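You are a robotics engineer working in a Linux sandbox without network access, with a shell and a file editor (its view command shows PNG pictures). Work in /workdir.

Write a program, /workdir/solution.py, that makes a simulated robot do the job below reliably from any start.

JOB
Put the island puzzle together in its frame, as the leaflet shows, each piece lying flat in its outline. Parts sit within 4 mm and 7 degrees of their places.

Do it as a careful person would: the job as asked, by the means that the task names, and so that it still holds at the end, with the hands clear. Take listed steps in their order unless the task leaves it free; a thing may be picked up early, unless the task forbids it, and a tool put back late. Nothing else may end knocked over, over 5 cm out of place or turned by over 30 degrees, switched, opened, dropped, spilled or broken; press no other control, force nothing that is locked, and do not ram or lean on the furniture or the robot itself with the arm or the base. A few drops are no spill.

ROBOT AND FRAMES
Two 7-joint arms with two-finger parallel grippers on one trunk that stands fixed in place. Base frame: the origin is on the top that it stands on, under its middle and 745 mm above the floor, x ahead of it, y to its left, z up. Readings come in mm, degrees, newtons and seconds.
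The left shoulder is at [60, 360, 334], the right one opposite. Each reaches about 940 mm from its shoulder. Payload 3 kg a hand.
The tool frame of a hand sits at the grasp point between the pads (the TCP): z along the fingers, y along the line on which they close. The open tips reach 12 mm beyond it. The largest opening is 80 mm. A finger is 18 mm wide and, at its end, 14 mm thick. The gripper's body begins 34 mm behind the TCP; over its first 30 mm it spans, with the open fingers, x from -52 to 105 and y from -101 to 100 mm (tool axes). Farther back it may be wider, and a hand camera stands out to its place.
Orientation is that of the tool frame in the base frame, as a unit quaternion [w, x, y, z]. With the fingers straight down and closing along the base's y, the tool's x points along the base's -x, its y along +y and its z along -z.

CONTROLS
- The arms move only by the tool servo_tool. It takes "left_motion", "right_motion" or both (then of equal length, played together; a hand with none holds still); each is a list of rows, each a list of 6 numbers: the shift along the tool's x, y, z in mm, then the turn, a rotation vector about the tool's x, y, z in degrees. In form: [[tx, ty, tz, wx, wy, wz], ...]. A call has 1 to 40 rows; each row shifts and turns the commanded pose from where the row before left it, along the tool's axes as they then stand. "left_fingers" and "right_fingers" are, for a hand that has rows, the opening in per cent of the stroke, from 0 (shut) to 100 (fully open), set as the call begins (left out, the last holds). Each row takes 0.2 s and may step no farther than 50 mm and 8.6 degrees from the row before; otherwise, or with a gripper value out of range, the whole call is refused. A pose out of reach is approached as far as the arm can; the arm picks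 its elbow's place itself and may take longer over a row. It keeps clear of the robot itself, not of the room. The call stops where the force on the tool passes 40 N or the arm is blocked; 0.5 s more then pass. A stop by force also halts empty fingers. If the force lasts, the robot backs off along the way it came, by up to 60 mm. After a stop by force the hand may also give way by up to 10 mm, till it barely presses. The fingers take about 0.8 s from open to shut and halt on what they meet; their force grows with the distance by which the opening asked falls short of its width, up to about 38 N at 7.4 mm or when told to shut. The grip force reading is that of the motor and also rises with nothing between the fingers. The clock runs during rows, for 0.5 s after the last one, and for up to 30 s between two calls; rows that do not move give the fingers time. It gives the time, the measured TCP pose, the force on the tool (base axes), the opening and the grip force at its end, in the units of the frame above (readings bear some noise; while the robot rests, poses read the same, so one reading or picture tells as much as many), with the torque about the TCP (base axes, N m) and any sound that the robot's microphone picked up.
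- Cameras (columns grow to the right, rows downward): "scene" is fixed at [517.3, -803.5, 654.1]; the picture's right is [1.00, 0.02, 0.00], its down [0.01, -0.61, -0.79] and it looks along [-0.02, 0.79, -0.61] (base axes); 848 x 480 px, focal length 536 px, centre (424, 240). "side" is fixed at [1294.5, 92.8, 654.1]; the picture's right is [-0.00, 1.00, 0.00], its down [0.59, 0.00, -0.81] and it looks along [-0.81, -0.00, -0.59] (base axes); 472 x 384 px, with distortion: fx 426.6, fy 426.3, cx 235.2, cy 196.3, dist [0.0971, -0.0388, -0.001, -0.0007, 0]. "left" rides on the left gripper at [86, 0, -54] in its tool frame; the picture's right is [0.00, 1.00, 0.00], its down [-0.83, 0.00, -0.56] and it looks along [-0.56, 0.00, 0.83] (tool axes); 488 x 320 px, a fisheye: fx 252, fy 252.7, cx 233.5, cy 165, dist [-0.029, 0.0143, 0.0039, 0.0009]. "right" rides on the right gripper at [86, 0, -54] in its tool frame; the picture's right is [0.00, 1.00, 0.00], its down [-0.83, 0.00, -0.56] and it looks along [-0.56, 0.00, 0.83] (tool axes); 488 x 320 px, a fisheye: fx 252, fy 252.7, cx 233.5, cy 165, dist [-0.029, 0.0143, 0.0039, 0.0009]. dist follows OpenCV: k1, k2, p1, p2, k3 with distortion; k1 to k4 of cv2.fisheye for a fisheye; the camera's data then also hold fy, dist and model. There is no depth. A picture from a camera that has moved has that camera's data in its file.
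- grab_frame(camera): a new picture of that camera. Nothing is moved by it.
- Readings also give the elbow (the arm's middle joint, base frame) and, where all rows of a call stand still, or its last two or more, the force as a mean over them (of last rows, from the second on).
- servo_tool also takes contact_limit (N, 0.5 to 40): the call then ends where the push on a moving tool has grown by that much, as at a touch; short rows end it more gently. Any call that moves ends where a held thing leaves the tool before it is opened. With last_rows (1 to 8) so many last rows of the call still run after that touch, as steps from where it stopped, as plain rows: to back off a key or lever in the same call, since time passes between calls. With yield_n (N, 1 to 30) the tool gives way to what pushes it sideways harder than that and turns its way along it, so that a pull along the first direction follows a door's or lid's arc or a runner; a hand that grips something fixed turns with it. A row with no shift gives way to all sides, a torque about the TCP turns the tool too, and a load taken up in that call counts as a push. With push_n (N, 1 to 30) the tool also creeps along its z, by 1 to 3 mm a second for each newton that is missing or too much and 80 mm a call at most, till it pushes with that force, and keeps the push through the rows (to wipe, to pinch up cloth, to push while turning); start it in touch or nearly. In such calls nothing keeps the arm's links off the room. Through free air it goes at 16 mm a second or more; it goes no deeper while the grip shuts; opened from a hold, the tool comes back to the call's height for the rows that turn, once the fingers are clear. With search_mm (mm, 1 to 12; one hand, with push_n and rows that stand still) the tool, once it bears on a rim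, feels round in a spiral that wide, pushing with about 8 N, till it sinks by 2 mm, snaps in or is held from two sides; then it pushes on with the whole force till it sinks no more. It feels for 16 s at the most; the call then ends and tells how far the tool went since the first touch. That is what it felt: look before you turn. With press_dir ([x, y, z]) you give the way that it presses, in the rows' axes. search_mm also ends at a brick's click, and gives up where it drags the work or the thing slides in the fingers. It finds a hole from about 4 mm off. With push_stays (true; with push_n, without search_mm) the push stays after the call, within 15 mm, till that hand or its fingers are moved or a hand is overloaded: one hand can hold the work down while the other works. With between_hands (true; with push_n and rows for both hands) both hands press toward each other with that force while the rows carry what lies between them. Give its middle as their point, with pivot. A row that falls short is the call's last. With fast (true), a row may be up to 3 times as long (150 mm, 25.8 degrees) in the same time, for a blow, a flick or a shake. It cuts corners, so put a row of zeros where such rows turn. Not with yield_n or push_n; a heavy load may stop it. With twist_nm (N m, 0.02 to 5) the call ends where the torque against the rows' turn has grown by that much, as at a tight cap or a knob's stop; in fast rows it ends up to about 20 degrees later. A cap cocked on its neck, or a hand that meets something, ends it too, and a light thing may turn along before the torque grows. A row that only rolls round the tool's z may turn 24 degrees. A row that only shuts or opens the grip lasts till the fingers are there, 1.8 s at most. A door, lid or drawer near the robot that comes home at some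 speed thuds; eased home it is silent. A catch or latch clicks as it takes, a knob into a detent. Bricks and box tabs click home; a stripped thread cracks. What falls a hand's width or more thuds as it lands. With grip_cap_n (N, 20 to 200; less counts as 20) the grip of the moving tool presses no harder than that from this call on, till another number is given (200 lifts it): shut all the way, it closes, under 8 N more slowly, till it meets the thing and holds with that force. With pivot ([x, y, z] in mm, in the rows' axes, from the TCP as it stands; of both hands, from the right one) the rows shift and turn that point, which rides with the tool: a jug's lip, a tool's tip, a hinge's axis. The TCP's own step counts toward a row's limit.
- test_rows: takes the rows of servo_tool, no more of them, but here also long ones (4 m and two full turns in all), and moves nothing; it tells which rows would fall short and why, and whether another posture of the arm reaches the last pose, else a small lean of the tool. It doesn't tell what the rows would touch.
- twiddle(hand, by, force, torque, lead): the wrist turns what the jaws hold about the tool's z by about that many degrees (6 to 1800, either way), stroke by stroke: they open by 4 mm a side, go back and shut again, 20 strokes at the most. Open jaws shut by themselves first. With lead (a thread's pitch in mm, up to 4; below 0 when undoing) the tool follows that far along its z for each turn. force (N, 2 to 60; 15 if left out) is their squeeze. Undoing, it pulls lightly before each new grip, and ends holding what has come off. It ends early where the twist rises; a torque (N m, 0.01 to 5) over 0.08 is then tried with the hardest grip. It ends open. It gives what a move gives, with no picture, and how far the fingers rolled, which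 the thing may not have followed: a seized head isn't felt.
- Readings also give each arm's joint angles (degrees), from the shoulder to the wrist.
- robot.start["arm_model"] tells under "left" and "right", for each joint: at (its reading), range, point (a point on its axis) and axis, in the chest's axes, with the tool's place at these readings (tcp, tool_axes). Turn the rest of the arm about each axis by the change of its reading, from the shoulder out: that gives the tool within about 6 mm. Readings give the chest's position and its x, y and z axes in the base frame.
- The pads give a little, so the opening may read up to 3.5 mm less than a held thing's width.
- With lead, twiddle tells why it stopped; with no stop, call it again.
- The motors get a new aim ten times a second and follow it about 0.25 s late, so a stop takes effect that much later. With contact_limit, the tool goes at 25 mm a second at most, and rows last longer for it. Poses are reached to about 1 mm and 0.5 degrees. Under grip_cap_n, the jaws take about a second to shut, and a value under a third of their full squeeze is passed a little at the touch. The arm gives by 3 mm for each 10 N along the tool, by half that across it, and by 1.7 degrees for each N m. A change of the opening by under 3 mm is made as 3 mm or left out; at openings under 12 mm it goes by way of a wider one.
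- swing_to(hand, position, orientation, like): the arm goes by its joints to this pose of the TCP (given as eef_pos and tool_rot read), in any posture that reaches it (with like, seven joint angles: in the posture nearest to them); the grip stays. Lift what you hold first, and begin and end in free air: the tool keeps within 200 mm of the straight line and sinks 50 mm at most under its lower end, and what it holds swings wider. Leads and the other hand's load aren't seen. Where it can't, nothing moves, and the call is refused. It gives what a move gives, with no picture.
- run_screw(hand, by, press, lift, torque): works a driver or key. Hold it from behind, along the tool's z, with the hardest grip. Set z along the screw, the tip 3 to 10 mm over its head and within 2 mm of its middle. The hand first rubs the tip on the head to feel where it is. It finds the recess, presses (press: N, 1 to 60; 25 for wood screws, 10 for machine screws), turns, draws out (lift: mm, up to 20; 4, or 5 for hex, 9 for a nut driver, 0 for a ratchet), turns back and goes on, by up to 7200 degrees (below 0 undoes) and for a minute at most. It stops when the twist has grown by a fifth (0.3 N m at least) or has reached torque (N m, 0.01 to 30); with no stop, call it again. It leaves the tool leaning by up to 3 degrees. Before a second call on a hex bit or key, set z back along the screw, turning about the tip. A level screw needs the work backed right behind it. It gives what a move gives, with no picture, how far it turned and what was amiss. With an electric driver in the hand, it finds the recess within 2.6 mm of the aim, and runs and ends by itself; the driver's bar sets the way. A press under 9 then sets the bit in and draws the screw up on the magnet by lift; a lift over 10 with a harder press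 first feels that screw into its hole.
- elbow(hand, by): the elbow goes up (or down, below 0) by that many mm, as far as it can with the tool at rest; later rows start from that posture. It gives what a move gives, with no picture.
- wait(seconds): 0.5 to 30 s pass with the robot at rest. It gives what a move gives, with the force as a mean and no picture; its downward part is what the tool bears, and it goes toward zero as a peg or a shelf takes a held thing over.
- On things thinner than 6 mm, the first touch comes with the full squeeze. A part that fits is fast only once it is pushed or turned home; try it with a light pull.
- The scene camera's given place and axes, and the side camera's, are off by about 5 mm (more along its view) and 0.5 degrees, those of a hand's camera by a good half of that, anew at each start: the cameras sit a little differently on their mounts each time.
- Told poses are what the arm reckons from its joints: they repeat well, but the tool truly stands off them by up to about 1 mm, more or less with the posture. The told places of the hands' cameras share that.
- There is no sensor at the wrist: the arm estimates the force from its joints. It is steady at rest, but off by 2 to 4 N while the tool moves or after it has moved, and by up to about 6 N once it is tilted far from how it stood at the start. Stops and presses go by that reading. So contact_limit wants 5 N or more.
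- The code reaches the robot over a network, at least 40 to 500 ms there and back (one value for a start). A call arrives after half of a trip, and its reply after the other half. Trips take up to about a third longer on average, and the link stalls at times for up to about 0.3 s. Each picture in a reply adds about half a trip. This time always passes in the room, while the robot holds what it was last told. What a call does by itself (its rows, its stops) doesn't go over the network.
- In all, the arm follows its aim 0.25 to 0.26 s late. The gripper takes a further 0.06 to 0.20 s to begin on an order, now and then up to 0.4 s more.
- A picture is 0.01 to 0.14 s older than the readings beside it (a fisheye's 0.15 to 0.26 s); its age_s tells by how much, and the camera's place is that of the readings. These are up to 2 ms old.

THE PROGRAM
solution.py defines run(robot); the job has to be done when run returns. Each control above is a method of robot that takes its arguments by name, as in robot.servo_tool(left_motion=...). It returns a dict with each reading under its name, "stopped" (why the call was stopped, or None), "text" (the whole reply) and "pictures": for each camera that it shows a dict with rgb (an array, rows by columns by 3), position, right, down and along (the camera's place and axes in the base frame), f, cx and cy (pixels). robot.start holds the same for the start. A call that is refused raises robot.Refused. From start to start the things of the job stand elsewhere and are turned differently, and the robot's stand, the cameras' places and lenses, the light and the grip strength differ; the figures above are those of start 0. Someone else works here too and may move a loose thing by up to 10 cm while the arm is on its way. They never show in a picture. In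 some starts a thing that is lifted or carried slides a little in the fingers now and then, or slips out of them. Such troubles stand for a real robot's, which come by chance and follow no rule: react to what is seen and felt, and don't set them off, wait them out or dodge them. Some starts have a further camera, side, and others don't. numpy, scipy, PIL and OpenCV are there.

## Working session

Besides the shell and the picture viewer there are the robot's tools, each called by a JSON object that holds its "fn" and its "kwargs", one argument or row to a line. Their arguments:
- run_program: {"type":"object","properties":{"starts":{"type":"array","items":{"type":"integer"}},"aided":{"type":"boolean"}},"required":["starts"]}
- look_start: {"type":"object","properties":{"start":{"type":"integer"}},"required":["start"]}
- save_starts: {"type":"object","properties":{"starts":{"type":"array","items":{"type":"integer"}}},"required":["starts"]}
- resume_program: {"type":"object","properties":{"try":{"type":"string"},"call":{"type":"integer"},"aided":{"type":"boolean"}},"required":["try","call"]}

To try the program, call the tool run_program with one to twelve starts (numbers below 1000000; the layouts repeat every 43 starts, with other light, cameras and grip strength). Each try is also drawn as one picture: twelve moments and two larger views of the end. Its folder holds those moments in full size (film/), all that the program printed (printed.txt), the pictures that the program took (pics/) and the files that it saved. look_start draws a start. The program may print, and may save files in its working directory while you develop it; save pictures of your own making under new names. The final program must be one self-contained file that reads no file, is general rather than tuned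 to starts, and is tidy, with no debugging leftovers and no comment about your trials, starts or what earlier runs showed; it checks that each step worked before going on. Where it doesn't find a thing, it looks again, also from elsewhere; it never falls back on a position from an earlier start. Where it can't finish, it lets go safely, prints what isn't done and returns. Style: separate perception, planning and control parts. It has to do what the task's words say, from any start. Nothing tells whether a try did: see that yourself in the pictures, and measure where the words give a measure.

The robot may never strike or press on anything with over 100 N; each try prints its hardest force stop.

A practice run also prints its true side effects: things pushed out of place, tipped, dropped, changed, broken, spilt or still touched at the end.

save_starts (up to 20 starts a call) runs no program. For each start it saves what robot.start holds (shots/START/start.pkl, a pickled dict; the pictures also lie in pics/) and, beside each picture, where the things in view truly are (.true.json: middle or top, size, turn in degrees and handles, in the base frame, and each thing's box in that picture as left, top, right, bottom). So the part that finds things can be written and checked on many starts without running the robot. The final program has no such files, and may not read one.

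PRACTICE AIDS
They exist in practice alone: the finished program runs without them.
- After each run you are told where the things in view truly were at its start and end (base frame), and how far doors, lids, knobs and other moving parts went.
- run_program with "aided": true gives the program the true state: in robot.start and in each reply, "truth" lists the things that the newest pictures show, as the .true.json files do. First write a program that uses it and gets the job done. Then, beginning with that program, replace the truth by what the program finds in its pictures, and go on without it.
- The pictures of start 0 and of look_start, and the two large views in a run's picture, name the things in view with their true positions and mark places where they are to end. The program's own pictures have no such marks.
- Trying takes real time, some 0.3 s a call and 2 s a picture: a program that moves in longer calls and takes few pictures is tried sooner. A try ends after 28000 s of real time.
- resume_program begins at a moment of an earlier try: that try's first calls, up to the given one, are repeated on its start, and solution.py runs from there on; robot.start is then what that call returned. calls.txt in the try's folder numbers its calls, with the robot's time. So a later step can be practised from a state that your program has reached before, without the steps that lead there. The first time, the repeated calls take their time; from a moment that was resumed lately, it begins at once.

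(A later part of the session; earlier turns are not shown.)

```bash
cd /workdir && cat src/c_planning.py
```

```text
# ======================================================================================
# Planning
# ======================================================================================

# ---- The order of the pieces and their room in the frame -----------------------------

ENTRY_REACH = 8.0    # a piece may go down this far beside its place and slide in
LEAST_ROOM, AMPLE_ROOM = 0.3, 3.0


def best_entry(puzzle, piece, placed):
    """The offset at which a piece goes down with the most room round it, and that room."""
    rows, gaps = [], []
    for other, normal, gap, ends in puzzle.sides(piece):
        if other in placed:
            shift = puzzle.seat(other, placed[other]) @ inv(puzzle.seat(other))
            gap += min((transform(shift, at_height(ends, 0.0))[:, :2] - ends) @ normal)
        if other in placed or other < 0:
            rows.append([*normal, *-normal, 1])
            gaps.append(gap)
    x = linprog([0.02] * 4 + [-1], rows + [[0, 0, 0, 0, 1]], gaps + [AMPLE_ROOM],
                bounds=[(0, ENTRY_REACH)] * 4 + [(None, None)]).x
    return np.r_[x[:2] - x[2:4], 0.0], x[4]


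def placing_order(puzzle):
    """The reverse of taking the puzzle apart from its middle, the loosest piece first."""
    rest, order = {piece: np.zeros(3) for piece in puzzle.pieces}, []
    while rest:
        order.insert(0, max(rest, key=lambda piece: best_entry(puzzle, piece, rest)[1]
                            - norm(puzzle.middles[piece]) / 1000))
        del rest[order[0]]
    return order


def packing(puzzle, order):
    """Offsets, within their play, at which the pieces leave most room for those that follow."""
    rows, gaps = [], []
    for rank, piece in enumerate(order):
        for other, normal, gap, _ in puzzle.sides(piece):
            row = np.zeros((len(order), 5))    # a piece's offset at rest and on entry, and its room
            row[piece, :2] = normal
            if other >= 0:
                row[other, :2] = -normal
            rows.append(np.r_[row.ravel(), 0])
            gaps.append(gap)
            if other not in order[rank:]:
                for own, least in ((1, 0), (0, 1)):
                    row[piece] = [0, 0, *normal, own]
                    rows.append(np.r_[row.ravel(), least])
                    gaps.append(gap)
    bounds = [(-3 * PLAY, 3 * PLAY)] * 2 + [(-ENTRY_REACH, ENTRY_REACH)] * 2 + [(0, AMPLE_ROOM)]
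    x = linprog([0, 0, 0, 0, -0.1] * len(order) + [-1], rows, gaps,
                bounds=bounds * len(order) + bounds[-1:]).x
    offsets = at_height(x[:-1].reshape(-1, 5)[:, :2], 0.0)
    offsets[order[-1]] = 0.0
    return offsets


# ---- The arms ------------------------------------------------------------------------

SHOULDER = np.array([60.0, -360.0, 334.0])    # of the right arm; the left is its mirror image
UPPER_ARM = np.array([82.5, 0.0, 316.0])
FOREARM = np.array([-82.5, 0.0, 384.0])
WRIST = np.array([-88.0, 0.0, 207.0])
MIRROR = {"right": np.eye(4), "left": np.diag([1.0, -1, 1, 1])}
JOINT_LOW = np.array([-164.0, -99, -164, 6, -164, -33, -209])
JOINT_HIGH = np.array([164.0, 99, 164, 174, 164, 179, 119])
PARKED = np.array([8.0, -35, 0, 100, 0, 115, -45])
FOLDED = ([-35, 0, 135, 0, 80], [5, 0, 125, 0, 50])    # joints 2 to 6 for swinging about the shoulder
UNFOLDING = np.array([0.0, -8, 0, -25, 0, 0, 0])       # takes the hand up and away from the base
CAMERA = np.array([86.0, 0.0, -54.0])
UPRIGHT_LEAN = 27.0    # at this lean the free part of the hand's picture looks straight down

# Balls (x, y, z, radius) in tool axes that cover the two fingers, then the gripper's body,
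# its camera and the wrist.
HAND_BALLS = np.array([
    [0, -35, -12, 28], [0, 35, -12, 28],
    [0, -80, -56, 22], [0, -40, -56, 22], [0, 40, -56, 22], [0, 80, -56, 22],
    [0, -68, -82, 36], [0, 68, -82, 36], [-34, -12, -50, 18], [-34, 12, -50, 18],
    [92, -10, -56, 17], [92, 10, -56, 17], [92, 0, -76, 30],
    [0, -50, -150, 50], [0, 50, -150, 50], [0, 0, -220, 62], [0, 0, -255, 45]], float)
# Balls that cover the arm: a joint, a shift along its axis and one along the next joint's, a radius.
ARM_BALLS = np.array([
    [4, 0, 0, 58], [4, 0, 75, 55], [4, -80, 80, 45], [4, -160, 60, 48], [4, -240, 0, 60],
    [4, -320, 0, 60], [3, -58, 0, 60], [3, 58, 0, 60], [2, 230, 0, 64], [2, 130, 0, 64]])
SHOULDER_BALLS = np.array([[1, -85, 0, 65], [1, 85, 0, 58]])


def other_hand(hand):
    return HANDS[hand == HANDS[0]]


def tool_axes(yaw, lean):
    """Fingers down, the camera's side turned to yaw + 180 and raised by lean."""
    return turn_z(yaw) @ np.diag([-1.0, 1, -1]) @ turn_y(lean)


def chain(posture):
    """For postures of the right arm: the joints' axes, points on them, and the tool's pose."""
    axes, points = [], []
    rotation, point = np.eye(3), np.broadcast_to(SHOULDER, posture.shape[:-1] + (3,))
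    for joint, link in enumerate([None, None, UPPER_ARM, FOREARM, None, WRIST, None]):
        rotation = rotation @ (turn_y if joint % 2 else turn_z)(posture[..., joint])
        axes.append(rotation[..., 2 - joint % 2])
        points.append(point)
        if link is not None:
            point = point + rotation @ link
    return np.stack(axes, -2), np.stack(points, -2), make_pose(rotation, point)


def tool_pose(hand, posture):
    return MIRROR[hand] @ chain(posture)[2] @ MIRROR[hand]


def joint_room(posture):
    return np.minimum(posture - JOINT_LOW, JOINT_HIGH - posture).min(-1)


def postures_for(hand, pose):
    """The postures that reach a pose, over the range of the last joint."""
    pose = MIRROR[hand] @ pose @ MIRROR[hand]
    q7 = np.arange(JOINT_LOW[6], JOINT_HIGH[6], 3.0)
    flange = pose[:3, :3] @ turn_z(-q7)
    wrist = pose[:3, 3] - SHOULDER - flange @ WRIST
    upper, fore = norm(UPPER_ARM), norm(FOREARM)
    found = []
    with np.errstate(invalid="ignore"):
        bend = np.arccos(((wrist ** 2).sum(1) - upper ** 2 - fore ** 2) / (2 * upper * fore))
        q4 = np.degrees(bend + np.arctan2(*UPPER_ARM[::2]) - np.arctan2(*FOREARM[::2]))
        along = (turn_y(-q4) @ UPPER_ARM + FOREARM)[:, 2]
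        local = np.einsum("nji,nj->ni", flange, wrist)
        spread = np.arccos(along / np.hypot(local[:, 0], local[:, 2]))
        for flip, back in product((1, -1), repeat=2):
            q6 = wrapped(np.degrees(flip * spread - np.arctan2(local[:, 0], local[:, 2])))
            across = np.einsum("nij,nj->ni", turn_y(q6), local)
            q5 = np.degrees(np.arctan2(across[:, 1], -across[:, 0]))
            rest = flange @ turn_y(-q6) @ turn_z(-q5) @ turn_y(-q4)
            shoulder = np.degrees([np.arctan2(back * rest[:, 1, 2], back * rest[:, 0, 2]),
                                   back * np.arccos(rest[:, 2, 2]),
                                   np.arctan2(back * rest[:, 2, 1], -back * rest[:, 2, 0])])
            found.append(np.column_stack([*shoulder, q4, q5, q6, q7]))
    found = np.concatenate(found)
    return found[joint_room(found) > 4]


def follow(hand, postures, paths):
    """The postures (start, step, joint) that the servo takes along paths, and which keep up."""
    paths, taken = MIRROR[hand] @ paths @ MIRROR[hand], []
    keeps_up = np.ones(len(postures), bool)
    for aims in np.moveaxis(paths, 1, 0):
        before = postures
        for _ in range(3):
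            axes, points, tool = chain(postures)
            levers = np.cross(axes, tool[:, None, :3, 3] - points) / 1000
            slopes = np.concatenate([levers, axes], -1)
            turn = np.cross(tool[:, :3, :3], aims[:, :3, :3], axis=1).sum(2) / 2
            error = np.hstack([(aims - tool)[:, :3, 3] / 1000, turn])[..., None]
            square = np.swapaxes(slopes, 1, 2) @ slopes + 1e-4 * np.eye(6)
            postures = postures + np.degrees(slopes @ np.linalg.solve(square, error))[..., 0]
        keeps_up &= (abs(error).max((1, 2)) < 0.001) & (abs(postures - before).max(1) < 30)
        keeps_up &= joint_room(postures) > 3
        taken.append(postures)
    return np.stack(taken, 1), keeps_up


def awkwardness(posture):
    """Small for a posture with the elbow up, well bent, and all joints far from their ends."""
    q = np.moveaxis(posture, -1, 0)
    return (abs(q[2]) / 60 + abs(q[4]) / 90 + np.maximum(55 - q[3], 0) / 10
            + np.maximum(20 - joint_room(posture), 0) / 10)


def crowding(clearance):
    return np.where(clearance > 0, np.maximum(1 - clearance / 50, 0) * 3, np.inf)


def body_balls(hand, posture, on_hand=HAND_BALLS, on_arm=ARM_BALLS):
    """Middles and radii of balls that cover an arm in postures, the hand's first."""
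    axes, points, tool = chain(posture)
    joints = on_arm[:, 0]
    middles = np.concatenate([
        on_hand[:, :3] @ np.swapaxes(tool[..., :3, :3], -1, -2) + tool[..., None, :3, 3],
        points[..., joints, :] + axes[..., joints, :] * on_arm[:, 1:2]
        + axes[..., joints + 1, :] * on_arm[:, 2:3]], -2)
    return middles @ MIRROR[hand][:3, :3], np.r_[on_hand[:, 3], on_arm[:, 3]]


# ---- Ways among the things on the table ----------------------------------------------

TRAVEL_HEIGHT = FLOOR_TOP + 2 * THICKNESS + KNOB_HEIGHT + 10    # of a carried piece's top
LOOK_HEIGHT = 55.0                                              # of the hand over its grasp
SAFE_HEIGHT = 400.0                                             # of the hand, over all things
PLACING_LEANS = (18, 8, 0, 27, 35, -10)                         # the first shows a held piece best
FETCHING_LEANS = PLACING_LEANS + (43, 51, -16, -22, -28, -36)


@dataclass
class Stance:
    """A hand at a pose. For a grasp: the tool's pose on the piece, and where the piece goes."""
    cost: float
    hand: str
    pose: np.ndarray
    posture: np.ndarray
    grip: np.ndarray = None
    goal: np.ndarray = None


def grip_pose(yaw, lean):
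    """The tool on a knob, the finger tips just clear of the piece."""
    height = 3.0 + 8 * np.cos(np.radians(lean)) + 9 * abs(np.sin(np.radians(lean)))
    return make_pose(tool_axes(yaw, lean), [0, 0, height]) @ flat_pose(0, 0, -4)


def drawn_back(pose, distance):
    """The tool moved up as steeply as it can be with a knob between its fingers."""
    across = pose[:3, 1]
    return flat_pose(*distance * unit([0, 0, 1] - across[2] * across)) @ pose


def lifted(pose):
    """A piece's pose raised until it passes over the others."""
    sag = PIECE_RADIUS * np.sin(np.radians(tilt_of(pose)))
    return raised(pose, max(TRAVEL_HEIGHT + sag - pose[2, 3], 0))


def carry_ways(start, goal):
    """Ways (cost, poses) for a piece from above start to above goal, turning either way."""
    start, goal = lifted(start), lifted(goal)
    turn = wrapped(yaw_of(goal) - yaw_of(start))
    aside = unit(np.cross((goal - start)[:3, 3], [0, 0, 1]))
    for detour, turn in product((0, 90, -90), (turn, turn - np.copysign(360, turn))):
        middle = (start + goal)[:3, 3] / 2 + detour * aside
        via = make_pose(turn_z(-turn / 2) @ goal[:3, :3], middle)
        yield abs(detour) / 60 + abs(turn) / 180, [start, via, goal]


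def resting_places(scene, piece, start):
    """Poses at free places toward the frame where a piece can be put down to be gripped anew.

    A slight tilt is kept, as the hand may have no room to undo it.
    """
    places = at_height(grid(scene.frame[:2, 3], (400, 400), 10.0).reshape(-1, 2), BOARD_TOP)
    local = transform(inv(scene.frame), places)
    on_floor = outside_by(rectangle(FRAME_INNER), local) < -PIECE_RADIUS
    places[on_floor, 2] = FLOOR_TOP
    free = on_floor | (outside_by(rectangle(FRAME_OUTER), local) > PIECE_RADIUS)
    free &= outside_by(scene.board, places) < -PIECE_RADIUS
    for other, pose in scene.poses(but=piece).items():
        free &= outside_by(scene.puzzle.faces[other].shape, transform(inv(pose), places)) > PIECE_RADIUS
    rotation = start[:3, :3] if tilt_of(start) < 20 else turn_z(yaw_of(start))
    height = THICKNESS - (scene.puzzle.faces[piece].shape @ rotation[2, :2]).min()
    places, place, poses = places[free], start[:3, 3], []
    for pull in (3.0, 1.0, 0.5):
        places = places[norm(places - place, axis=1) > PIECE_RADIUS]
        if len(places):
            place = places[(cdist(places, [start[:3, 3], scene.frame[:3, 3]]) ** 2 @ [1, pull]).argmin()]
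            poses += [raised(make_pose(turn_z(turn) @ rotation, place), height) for turn in (0, -50, 50)]
    return poses


class Planner:
    """Chooses hands, postures and ways that keep clear of everything known."""

    YAWS = np.arange(0.0, 360.0, 15.0)
    MAST = (((0, 0, 100), (-150, 0, 950), 45), ((-80, 0, 95), (40, 0, 95), 42),
            ((0, 0, 0), (0, 0, 35), 58))
    BASE_RADIUS = 103.0
    LEAFLET_MARGIN, LOW_MARGIN = 25.0, 4.0

    def __init__(self, postures, scene, piece=None):
        """Piece is the one that is being moved."""
        self.postures, self.leaflet = postures, scene.leaflet
        self.knobs, self.relief = scene.knobs(but=piece), KDTree(scene.relief(but=piece))

    def leaflet_distance(self, points):
        if self.leaflet is None:
            return points[..., 2] - LEAFLET_SLOPE[2] - self.LEAFLET_MARGIN
        local = transform(inv(self.leaflet), points)
        section = np.array([[0, 0], [LEAFLET_DEPTH, 0], LEAFLET_SLOPE[1:]])
        beside = np.min([distance_to_segment(local[..., 1:], a, b)
                         for a, b in combinations(section, 2)], 0)
        beside *= outside_by(section, local[..., 1:]) > 0
        beyond = np.maximum(abs(local[..., 0]) - LEAFLET_HALF_WIDTH, 0)
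        return np.hypot(beside, beyond) - self.LEAFLET_MARGIN

    def clearance(self, hand, posture):
        """The room round an arm while the other is parked. Room over low things counts fourfold."""
        middles, radii = body_balls(hand, posture)
        room = [self.leaflet_distance(middles) - radii]
        room += [distance_to_segment(middles, np.array(a), np.array(b)) - radius - radii
                 for a, b, radius in self.MAST]
        for side in HANDS:
            shoulder = transform(MIRROR[side], SHOULDER)
            gap = distance_to_segment(middles, shoulder * [1, 1, 0], shoulder) - radii
            room.append(gap[..., :len(HAND_BALLS) if side == hand else None] - self.BASE_RADIUS)
        others, sizes = body_balls(other_hand(hand), PARKED, on_arm=np.r_[ARM_BALLS, SHOULDER_BALLS])
        gaps = (cdist(middles.reshape(-1, 3), others) - sizes).min(1)
        room.append(gaps.reshape(middles.shape[:-1]) - radii - 35)
        middles, radii = middles[..., 2:, :], radii[2:]
        low = middles[..., 2] - BOARD_TOP
        near = low - radii < 60
        low[near] = np.minimum(low[near], self.relief.query(middles[near])[0])
        room.append(4 * (low - radii - self.LOW_MARGIN))
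        return np.concatenate(room, -1).min(-1)

    def strain(self, hand, posture):
        """A posture's awkwardness, and more if it turns the shoulder's bulge to the leaflet."""
        middles, radii = body_balls(hand, posture, HAND_BALLS[:0], SHOULDER_BALLS[:1])
        return awkwardness(posture) + 4 * (self.leaflet_distance(middles) < radii + 5)[..., 0]

    def stances(self, hand, pose, cost=0.0, grip=None):
        """The best posture for a pose in each of the wrist's ways of lying."""
        postures = postures_for(hand, pose)
        costs = self.strain(hand, postures) + abs(postures - self.postures[hand]).sum(1) / 300
        postures, costs = postures[costs < 14], costs[costs < 14]
        costs += crowding(self.clearance(hand, postures)) + cost
        kinds = np.round(postures[:, 4] / 130)
        chosen = [np.where(kinds == kind, costs, np.inf).argmin()
                  for kind in set(kinds[np.isfinite(costs)])]
        return [Stance(costs[i], hand, pose, postures[i], grip) for i in chosen]

    def viewpoints(self, target, distance, hands=HANDS, yaw=None, lean=UPRIGHT_LEAN):
        """Stances that look at a place from a distance, those nearest to yaw and lean first."""
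        found = []
        for hand, turn, extra in product(hands, self.YAWS, (0, -14, 14, -28)):
            axes = tool_axes((yaw or 0.0) + turn, lean + extra)
            eye = target - distance * (axes @ turn_y(-UPRIGHT_LEAN))[:, 2]
            cost = abs(extra) / 10 + (0 if yaw is None else abs(wrapped(turn)) / 15)
            found += self.stances(hand, make_pose(axes, eye - axes @ CAMERA), cost)
        return sorted(found, key=lambda stance: stance.cost)

    def path_costs(self, hand, postures, paths):
        taken, keeps_up = follow(hand, postures, paths)
        costs, taken = np.full(len(postures), np.inf), taken[keeps_up]
        costs[keeps_up] = (crowding(self.clearance(hand, taken).min(1))
                           + self.strain(hand, taken).max(1) + awkwardness(taken[:, -1]))
        return costs

    def fingers_fit(self, pose):
        """Whether the open fingers keep clear of the other knobs at a pose."""
        tips = transform(pose, [[0, -28, 5], [0, 28, 5]])
        return (distance_to_segment(self.knobs, *tips) > 18).all()

    def grasps(self, start, goals, leans):
        """Stances over a piece from which it can be taken to one of goals, the best first."""
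        found, above = [], raised(start, LOOK_HEIGHT)
        for hand in HANDS:
            stances = []
            for yaw, lean in product(self.YAWS, leans):
                grip = grip_pose(yaw, lean)
                if self.fingers_fit(start @ grip):
                    stances += self.stances(hand, above @ grip, abs(lean - leans[0]) / 12, grip)
            if not stances:
                continue
            grips = np.array([stance.grip for stance in stances])[:, None]
            postures = np.array([stance.posture for stance in stances])
            for goal in goals:
                for extra, way in carry_ways(start, goal):
                    if extra < 1.5 or len(found) < 5:
                        path = steps_along([above, start, *way, goal], 30, 10)
                        costs = self.path_costs(hand, postures, path @ grips) + extra
                        found += [replace(stance, cost=stance.cost + cost, goal=goal)
                                  for stance, cost in zip(stances, costs) if cost < np.inf]
        return sorted(found, key=lambda stance: stance.cost)

    def carry(self, hand, grip, start, goal):
        """The tool's way with a held piece to above goal, or None."""
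        best_cost, best = np.inf, None
        for extra, way in carry_ways(start, goal):
            path = steps_along([start, *way, goal], 30, 10) @ grip
            cost = self.path_costs(hand, self.postures[hand][None], path[None])[0] + extra
            if cost < best_cost:
                best_cost, best = cost, [pose @ grip for pose in way]
        return best

    def swing_cost(self, hand, a, b):
        """The cost of going from one posture to another with all joints moving evenly."""
        share = np.linspace(0, 1, int(abs(b - a)[:6].max() / 3) + 8)
        postures = a + share[:, None] * (b - a)
        places, room = tool_pose(hand, postures)[:, :3, 3], self.clearance(hand, postures)
        from_ends = cdist(places, places[[0, -1]]).min(1)
        lowest = min(places[0, 2], places[-1, 2], 80) - 3 + np.minimum(from_ends / 10, 25)
        if (places[:, 2] < lowest).any() or room.min() < min(0, room[0] - 1):
            return np.inf
        return 1 + abs(b - a).max() / 100 + np.maximum(1 - room / 40, 0).mean() * 4

    def route(self, hand, goal):
        """Postures to swing through with an empty hand, the last being goal, or None."""
        nodes = [self.postures[hand], goal]
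        for end in nodes[:2]:
            pose = tool_pose(hand, end)
            for rise in (80, max(40, SAFE_HEIGHT - pose[2, 3])):
                path = steps_along([pose, raised(pose, rise)], 25, 10)
                taken, keeps_up = follow(hand, end[None], path[None])
                nodes += list(taken[keeps_up, -1])
            bearing = np.degrees(np.arctan2(*(chain(end)[2][:3, 3] - SHOULDER)[1::-1]))
            nodes += [np.r_[bearing, joints, end[6]] for joints in FOLDED] + [end + UNFOLDING]
        nodes = nodes[:2] + [node for node in nodes[2:] + [PARKED]
                             if self.clearance(hand, node) > 5 and joint_room(node) > 3]
        costs = [[self.swing_cost(hand, a, b) if i != j and j > 0 and i != 1 else np.inf
                  for j, b in enumerate(nodes)] for i, a in enumerate(nodes)]
        _, previous = dijkstra(np.array(costs), indices=0, return_predecessors=True)
        route, node = [], 1
        while node > 0:
            route.insert(0, nodes[node])
            node = previous[node]
        return route if node == 0 else None
```

```bash
cd /workdir && cat src/d_control.py src/e_job.py
```

```text
# ======================================================================================
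# Control
# ======================================================================================

BRISK, STEADY, CAREFUL, CREEPING = (35, 8), (20, 7), (5, 2), (1.2, 0.6)    # mm and degrees a row
WIDE, OPEN, AJAR, SHUT = 100, 50, 34, 0                                    # per cent of the stroke
TOUCH_FORCE = 6.0


class Mishap(Exception):
    """A step has not worked."""


class Control:
    """Moves the hands and keeps the latest readings."""

    def __init__(self, robot):
        self.robot, self.readings = robot, robot.start
        self.aims = {hand: self.pose(hand) for hand in HANDS}
        self.strays = {hand: np.zeros(2) for hand in HANDS}

    def pose(self, hand):
        rotation = Rotation.from_quat(np.roll(self.readings[f"{hand}_tool_rot"], -1))
        return make_pose(rotation.as_matrix(), self.readings[f"{hand}_eef_pos"])

    def posture(self, hand):
        return np.array(self.readings[f"{hand}_joint angles"], float)

    def opening(self, hand):
        return self.readings[f"{hand}_opening"]

    def holds_knob(self, hand):
        return abs(self.opening(hand) - 2 * KNOB_RADIUS) < 5

    def picture(self, camera):
        return self.robot.grab_frame(camera=camera)["pictures"][camera]

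    def servo(self, hand, rows, **options):
        self.readings = self.robot.servo_tool(**{f"{hand}_motion": rows}, **options)
        return not self.readings["stopped"]

    def set_fingers(self, hand, opening):
        self.servo(hand, [[0.0] * 6] * 4, **{f"{hand}_fingers": opening})

    def move(self, hand, poses, pace, guarded=False):
        """Go straight through poses and come to rest. Tells whether the hand got there."""
        steps = [self.aims[hand], *steps_along([self.aims[hand], *poses], *pace)]
        rows = [step_between(a, b).tolist() for a, b in zip(steps, steps[1:])] + [[0.0] * 6] * 3
        options = {"contact_limit": TOUCH_FORCE} if guarded else {}
        arrived = all(self.servo(hand, rows[i:i + 40], **options) for i in range(0, len(rows), 40))
        arrived = arrived and is_near(self.pose(hand), poses[-1], 4, 2)
        self.aims[hand] = poses[-1] if arrived else self.pose(hand)
        return arrived

    def rise(self, hand, height, pace=BRISK):
        """Go straight up to a height, if below it."""
        lack = height - self.aims[hand][2, 3]
        return lack <= 0 or self.move(hand, [raised(self.aims[hand], lack)], pace)

    def lower(self, hand, poses):
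        """Creep down through poses, allowing for how the arm has strayed sideways in that before."""
        poses = [flat_pose(*-self.strays[hand], 0) @ pose for pose in poses]
        arrived = self.move(hand, poses, CREEPING, guarded=True)
        if arrived:
            self.strays[hand] += ((self.pose(hand) - poses[-1])[:2, 3] - self.strays[hand]) / 3
        return arrived

    def swing(self, hand, route, pose):
        """Go by the joints through a route of postures, the last of which reaches pose."""
        stops = []
        for a, b in zip([self.posture(hand), *route], route):
            stops += list(np.linspace(a, b, int(abs(b - a)[:6].max() / 70) + 2)[1:])
        for posture in stops:
            aim = pose if posture is stops[-1] else tool_pose(hand, posture)
            orientation = np.roll(Rotation.from_matrix(aim[:3, :3]).as_quat(), 1)
            try:
                self.readings = self.robot.swing_to(hand=hand, position=aim[:3, 3].tolist(),
                                                    orientation=orientation.tolist(),
                                                    like=posture.tolist())
            except self.robot.Refused as refusal:
                raise Mishap(f"the {hand} arm may not swing: {refusal}") from None
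            arrived = not self.readings["stopped"] and is_near(self.pose(hand), aim, 6, 3)
            self.aims[hand] = aim if arrived else self.pose(hand)
            if not arrived:
                raise Mishap(f"the {hand} arm was stopped on its way")
        self.readings = self.robot.wait(seconds=0.6)



# ======================================================================================
# The job
# ======================================================================================

HOVER = THICKNESS + 4    # of a piece over its place, before it goes in
NUDGES = np.array([[0, 0, 0], [0, 0, 0], [1, 0, 0], [-1, 0, 0], [0, 1, 0], [0, -1, 0]])
SEATED = np.array([3.2, 1.8, 5.0])    # how far a piece may seem off: sideways, up and turned
ATTEMPTS, ATTEMPTS_IN_A_ROW = 15, 5


class Jam(Mishap):
    """Something keeps a piece from its place."""


@dataclass
class Hold:
    """A piece in a hand, with the tool's pose on it and the pose from which it was taken."""
    piece: int
    hand: str
    grip: np.ndarray
    origin: np.ndarray


class Job:
    """The steps of the work, each checked before the next."""

    def __init__(self, robot):
        self.control, self.scene = Control(robot), Scene()
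        self.cameras = {name: Camera() for name in robot.start["pictures"]}
        self.random = np.random.default_rng(0)
        self.order = self.packing = self.hold = None
        self.attempts = Counter()

    # ---- Getting about and looking ----

    def planner(self, piece=None):
        postures = {hand: self.control.posture(hand) for hand in HANDS}
        return Planner(postures, self.scene, piece)

    def park(self, hand):
        if abs(self.control.posture(hand) - PARKED).max() > 12:
            route = self.planner().route(hand, PARKED)
            if route is None:
                raise Mishap(f"the {hand} arm has no free way back")
            self.control.swing(hand, route, tool_pose(hand, PARKED))

    def go_to(self, stances):
        """Take up the first of stances to which there is a way, with the other arm parked."""
        reason = "no arm has a way there"
        for stance in stances[:12]:
            route = self.planner().route(stance.hand, stance.posture)
            if route is None:
                continue
            self.park(other_hand(stance.hand))
            try:
                self.control.swing(stance.hand, route, stance.pose)
                return stance
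            except Mishap as mishap:
                reason = mishap
        raise Mishap(reason)

    def view(self, camera):
        hand = (self.control.pose(camera), self.control.opening(camera)) if camera in HANDS else ()
        return self.cameras[camera].view(self.control.picture(camera), *hand)

    def look_at(self, place, distance, **wishes):
        stances = self.planner().viewpoints(np.r_[place, FLOOR_TOP], distance, **wishes)
        return self.view(self.go_to(stances).hand)

    def look_at_frame(self, distance, turn, **wishes):
        frame = self.scene.frame
        return self.look_at(frame[:2, 3], distance, yaw=yaw_of(frame) + turn, **wishes)

    # ---- Getting to know the workplace ----

    def find_workplace(self):
        """Find the frame, the leaflet and the board, first from afar and then from above."""
        scene = self.scene
        for hand in HANDS:
            self.control.rise(hand, SAFE_HEIGHT)
        for hand in HANDS:
            self.park(hand)
        views = [self.view(camera) for camera in self.cameras if camera not in HANDS]
        scene.frame = find_frame(views)
        for y in (0, -300, 300):
            if scene.frame is None:
                scene.frame = find_frame([self.look_at([TABLE_MIDDLE[0], y], 520)])
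        if scene.frame is None:
            raise Mishap("the frame is not to be seen")
        views = [balanced(view, scene.frame) for view in views]
        leaflet = find_leaflet(views, scene.frame)
        facing = yaw_of(scene.frame if leaflet is None else leaflet) - 90
        for turn in (0, 180, 90, -90):
            view = self.look_at(scene.frame[:2, 3], 520, yaw=facing + turn)
            frame = find_frame([view])
            if frame is not None:
                views.append(balanced(view, frame))
                scene.frame, leaflet = frame, find_leaflet(views, frame)
                if leaflet is not None:
                    scene.leaflet, scene.board = leaflet, find_board(views, frame)
                    return views
        raise Mishap("the frame and the leaflet are not to be made out")

    def study_frame(self, hand):
        """Look at the frame from several sides to read its outlines and calibrate a camera."""
        scene, camera, sightings = self.scene, self.cameras[hand], []
        for turn, lean, distance in ((-90, 27, 270), (-150, 15, 200), (0, 10, 200), (70, 20, 190),
                                     (90, 27, 290), (-90, 20, 310), (-45, 15, 220), (30, 27, 220)):
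            view = self.look_at_frame(distance, turn, hands=[hand], lean=lean)
            if not sightings:
                view = balanced(view, scene.frame)
                camera.gains = view.gains
            rough = fit_rim(view, scene.frame).pose
            fit = scene.fit_frame(view, rough, (3, 3, 3, 1, 1, 1), (4, 3, 2, 2))
            if fit.support < 0.55:
                continue
            sightings.append((view, fit.pose))
            scene.puzzle = scene.puzzle or read_outlines(view, fit.pose)
            camera.correction, scene.frame, spread = calibrate(sightings, fit.pose)
            if scene.puzzle and len(sightings) >= 4 and spread < 0.8:
                return sightings
        raise Mishap(f"the {hand} camera does not show the frame clearly")

    def prepare(self):
        scene = self.scene
        scene.puzzle, views = None, self.find_workplace()
        sightings = [sighting for hand in HANDS for sighting in self.study_frame(hand)]
        scene.puzzle = refine_outlines(scene.puzzle, sightings)
        for view in views + [view for view, _ in sightings]:
            scene.note_pieces(view)
        self.order = placing_order(scene.puzzle)
        self.packing = packing(scene.puzzle, self.order)
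        self.search(self.order, scene.frame[:2, 3])

    # ---- Finding things again ----

    def search(self, pieces, place):
        """Follow the leads, then sweep the table, going on from a place until pieces are found."""
        scene, visited = self.scene, []
        sweep = [transform(scene.frame, [x, y, 0])[:2]
                 for x in (0, -220, -420, 220, 420) for y in (-170, 0, 170)]
        while set(pieces) - set(scene.poses()) and sweep and len(visited) < 30:
            known = [pose[:2, 3] for pose in scene.loose.values()] + visited
            leads = [lead for lead in scene.leads if all(norm(lead - other) > 35 for other in known)]
            place = min(leads or sweep, key=lambda other: norm(other - place)
                        + 5 * max(outside_by(scene.board, other), 0))
            visited.append(place)
            sweep = [other for other in sweep if norm(other - place) > 50]
            try:
                scene.note_pieces(self.look_at(place, 230))
            except Mishap:
                continue

    def find(self, piece):
        scene = self.scene
        if piece not in scene.loose and piece in scene.lost:
            view = self.look_at(scene.lost[piece], 190, yaw=self.random.uniform(-90, 90))
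            scene.note_lost(view, piece)
        self.search([piece], scene.lost.get(piece, scene.frame[:2, 3]))
        if piece not in scene.loose:
            raise Mishap("it is not to be found")

    def find_frame_again(self):
        scene = self.scene
        for turn in (-90, 90, 0):
            if scene.track_frame(self.look_at_frame(270, turn)) is not None:
                return
            view = self.look_at_frame(500, turn)
            rough = find_frame([view], scene.frame)
            if rough is not None:
                scene.frame = levelled(fit_rim(view, rough).pose, FLOOR_TOP)
        raise Mishap("the frame is not to be found again")

    # ---- Moving a piece ----

    def choose_grasps(self, piece, variety):
        """Grasps that take a piece to its place, or else to where it can be gripped anew."""
        scene, planner, start = self.scene, self.planner(piece), self.scene.loose[piece]
        seat = scene.frame @ scene.puzzle.seat(piece)
        grasps = [replace(grasp, goal=None) for grasp in planner.grasps(start, [seat], PLACING_LEANS)]
        if variety > 2 or all(grasp.cost > 7 for grasp in grasps):
            grasps += [replace(grasp, cost=grasp.cost + 3) for grasp in
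                       planner.grasps(start, resting_places(scene, piece, start), FETCHING_LEANS)]
        return sorted(grasps, key=lambda grasp: grasp.cost + self.random.uniform(0, variety))

    def approach(self, piece):
        """Bring a hand over a piece and make sure that the piece still lies there."""
        scene, face = self.scene, self.scene.puzzle.faces[piece]
        for look in range(4):
            self.find(piece)
            expected = scene.loose[piece]
            grasp = self.go_to(self.choose_grasps(piece, self.attempts[piece] - 1 + look))
            view = self.view(grasp.hand)
            scene.lose(piece, expected)
            scene.note_lost(view, piece)
            if piece in scene.loose and is_near(scene.loose[piece], expected, 12, 12):
                if not face.is_learnt:
                    face.learn(view, scene.loose[piece])
                return grasp
        raise Mishap("it is not where it was seen")

    def held_pose(self):
        return self.control.aims[self.hold.hand] @ inv(self.hold.grip)

    def check_hold(self, just_lifted=False):
        """Measure how the piece sits in the hand. Gives the view and the piece's pose in it."""
        hold = self.hold
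        if not self.control.holds_knob(hold.hand):
            raise Mishap("it has left the fingers")
        view = self.view(hold.hand)
        fit = self.scene.puzzle.faces[hold.piece].fit_held(view, view.tool @ inv(hold.grip), just_lifted)
        if fit.support < 0.35:
            raise Mishap("it is not to be made out in the hand")
        hold.grip = inv(fit.pose) @ view.tool
        return view, fit.pose

    def pick_up(self, piece, hand, grip):
        control, start = self.control, self.scene.loose[piece]
        control.set_fingers(hand, OPEN)
        arrived = (control.move(hand, [drawn_back(start @ grip, 28)], STEADY)
                   and control.move(hand, [start @ grip], CAREFUL, guarded=True))
        if not arrived and is_near(control.pose(hand), start @ grip, 4, 2):
            start = control.pose(hand) @ inv(grip) @ flat_pose(0, 0, 2)    # the tips are on the piece
            arrived = control.move(hand, [start @ grip], CAREFUL)
        if not arrived:
            raise Mishap("the fingers did not get down to its knob")
        control.set_fingers(hand, SHUT)
        if not control.holds_knob(hand):
            raise Mishap("the fingers missed its knob")
        centred = inv(control.pose(hand)) @ start
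        centred[1, 3] = 0.0
        self.hold = Hold(piece, hand, inv(centred), start)
        control.move(hand, [lifted(raised(start, 15)) @ grip], STEADY)
        self.check_hold(just_lifted=True)

    def carry(self, goal):
        hold = self.hold
        way = self.planner(hold.piece).carry(hold.hand, hold.grip, self.held_pose(), goal)
        if way is None:
            raise Mishap("there is no way to carry it")
        if not self.control.move(hold.hand, way, STEADY):
            raise Mishap("it did not arrive with the hand")

    def let_go(self, hand):
        """Open the fingers just enough, draw them back and then open them wide."""
        if self.control.opening(hand) < 20:
            self.control.set_fingers(hand, AJAR)
        self.control.rise(hand, 115, STEADY)
        self.control.set_fingers(hand, WIDE)
        self.hold = None

    def put_down(self, goal):
        """Lower the held piece onto a place below it and let go."""
        control, hold = self.control, self.hold
        if control.move(hold.hand, [raised(goal @ hold.grip, 5)], CAREFUL, guarded=True):
            control.move(hold.hand, [raised(goal @ hold.grip, -0.5)], CREEPING, guarded=True)
        self.scene.loose[hold.piece] = goal
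        self.let_go(hold.hand)

    def sight_entry(self):
        """Measure the held piece and the frame in one picture. Gives the frame and the entry."""
        scene, piece = self.scene, self.hold.piece
        view, pose = self.check_hold()
        frame = scene.track_frame(view, (scene.puzzle.faces[piece].shape, pose))
        if frame is None:
            raise Mishap("the frame is not where it was")
        return frame, best_entry(scene.puzzle, piece, scene.placed)[0]

    def insert(self):
        """Lower the held piece where it has most room, slide it into its place and let go."""
        control, scene, hold = self.control, self.scene, self.hold

        def tool_at(offset, height):
            return raised(frame @ scene.puzzle.seat(hold.piece, offset), height) @ hold.grip

        frame, entry = self.sight_entry()
        way = [tool_at(entry, TRAVEL_HEIGHT - FLOOR_TOP - THICKNESS), tool_at(entry, HOVER)]
        if not control.move(hold.hand, way, CAREFUL, guarded=True):
            raise Jam("it did not get down to its place")
        for nudge in NUDGES:
            frame, entry = self.sight_entry()
            if control.lower(hold.hand, [tool_at(entry + nudge, HOVER), tool_at(entry + nudge, 1.5)]):
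                pose = inv(frame) @ self.check_hold()[1]
                if pose[2, 3] < THICKNESS + 3.5 and tilt_of(pose) < 4:
                    break
            control.move(hold.hand, [raised(control.aims[hold.hand], 8)], CAREFUL)
        else:
            raise Jam("it does not go in")
        rest = self.packing[hold.piece]
        control.move(hold.hand, [tool_at(rest + 0.6 * unit(rest - entry), 1.0), tool_at(rest, 1.0)],
                     CREEPING, guarded=True)
        rest = scene.puzzle.offset(hold.piece, inv(frame) @ self.held_pose())
        control.move(hold.hand, [tool_at(rest, -0.3)], CREEPING, guarded=True)
        self.let_go(hold.hand)
        scene.settle(hold.piece, rest)
        self.check_seat(self.view(hold.hand), hold.piece)

    def check_seat(self, view, piece):
        scene = self.scene
        frame = scene.track_frame(view)
        offset = None if frame is None else scene.seen_offset(view, frame, piece, 2.0)
        if offset is None or norm(offset[:2]) > SEATED[0] or abs(offset[2]) > SEATED[2]:
            scene.lose(piece, scene.poses()[piece])
            raise Mishap("it does not lie in its outline")
        scene.placed[piece] = offset

    def move_on(self, piece):
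        """Take a piece to its place, or to a resting place on the way there."""
        grasp = self.approach(piece)
        self.pick_up(piece, grasp.hand, grasp.grip)
        if grasp.goal is None:
            self.carry(self.scene.frame @ self.scene.puzzle.seat(piece))
            self.insert()
        else:
            self.carry(grasp.goal)
            self.check_hold()
            self.put_down(grasp.goal)

    def put_back(self):
        """Put the held piece where it came from, or at a free place, or at worst where it is."""
        hold = self.hold
        if not self.control.holds_knob(hold.hand):
            return
        goals = resting_places(self.scene, hold.piece, self.held_pose())
        if hold.origin[2, 3] < BOARD_TOP + THICKNESS + 2:
            goals.insert(0, hold.origin)
        for goal in goals:
            try:
                self.carry(goal)
                return self.put_down(goal)
            except Mishap:
                if not self.control.holds_knob(hold.hand):
                    return
        self.put_down(levelled(self.held_pose(), THICKNESS))

    def free_hands(self):
        if self.hold:
            self.put_back()
        if self.hold:
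            self.scene.lose(self.hold.piece, self.held_pose())
        for hand in HANDS:
            if self.control.opening(hand) < 70:
                self.let_go(hand)

    # ---- The whole puzzle ----

    def make_room(self, piece, wanted):
        """Have a neighbour set anew if that gives a piece more of the room that it lacks."""
        scene = self.scene
        room = best_entry(scene.puzzle, piece, scene.placed)[1]
        rooms = {other: best_entry(scene.puzzle, piece, {**scene.placed, other: self.packing[other]})[1]
                 for other in scene.placed if self.attempts[other] < ATTEMPTS_IN_A_ROW}
        if room < wanted and max(rooms.values(), default=room) > room + 0.3:
            other = max(rooms, key=rooms.get)
            scene.lose(other, scene.poses()[other])

    def inspect(self):
        """Look at the puzzle from several sides, and give up pieces that do not lie right."""
        scene, sightings, doubtful = self.scene, [], list(self.scene.placed)
        for turn in (-90, 90, 0, 180):
            view = self.look_at_frame(250, turn, lean=8)
            frame = scene.track_frame(view)
            if frame is None:
                self.find_frame_again()
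                continue
            sightings.append((view, frame))
            errors = {piece: scene.seat_error(piece, sightings) for piece in scene.placed}
            doubtful = [piece for piece, error in errors.items()
                        if error is None or (np.r_[norm(error[:2]), abs(error[2:])] > SEATED).any()]
            if not doubtful:
                break
        for piece in doubtful:
            scene.lose(piece, scene.poses()[piece])

    def pieces_due(self):
        """The pieces still to be placed, in their order. One that keeps failing has to wait."""
        due = [piece for piece in self.order
               if piece not in self.scene.placed and self.attempts[piece] < ATTEMPTS]
        return sorted(due, key=lambda piece: self.attempts[piece] // ATTEMPTS_IN_A_ROW)

    def assemble(self):
        while True:
            if not self.pieces_due():
                self.inspect()
            if not self.pieces_due():
                return
            self.make_room(self.pieces_due()[0], LEAST_ROOM)
            piece = self.pieces_due()[0]
            self.attempts[piece] += 1
            try:
                self.move_on(piece)
            except Mishap as mishap:
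                print(f"Piece {piece}: {mishap}.")
                self.free_hands()
                self.find_frame_again()
                if isinstance(mishap, Jam) and piece in self.scene.loose:
                    self.inspect()
                    self.make_room(piece, AMPLE_ROOM)

    def work(self):
        """Do the job. Gives what is then still not done, or None."""
        for _ in range(ATTEMPTS_IN_A_ROW):
            try:
                if self.order is None:
                    self.prepare()
                self.assemble()
            except Mishap as mishap:
                undone = f"the puzzle is not finished or not checked, as {mishap}"
                continue
            missing = len(self.order) - len(self.scene.placed)
            return f"{missing} of {len(self.order)} pieces are not in their outlines" if missing else None
        return undone

    def withdraw(self):
        self.free_hands()
        for hand in HANDS:
            try:
                self.park(hand)
            except Mishap:
                self.control.rise(hand, 200)


def run(robot):
    job = Job(robot)
    try:
        undone = job.work()
    except robot.Refused as refusal:
        undone = f"the robot refused a call ({refusal})"
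    finally:
        job.withdraw()
    print(f"Not done: {undone}." if undone else "The puzzle is complete.")
```

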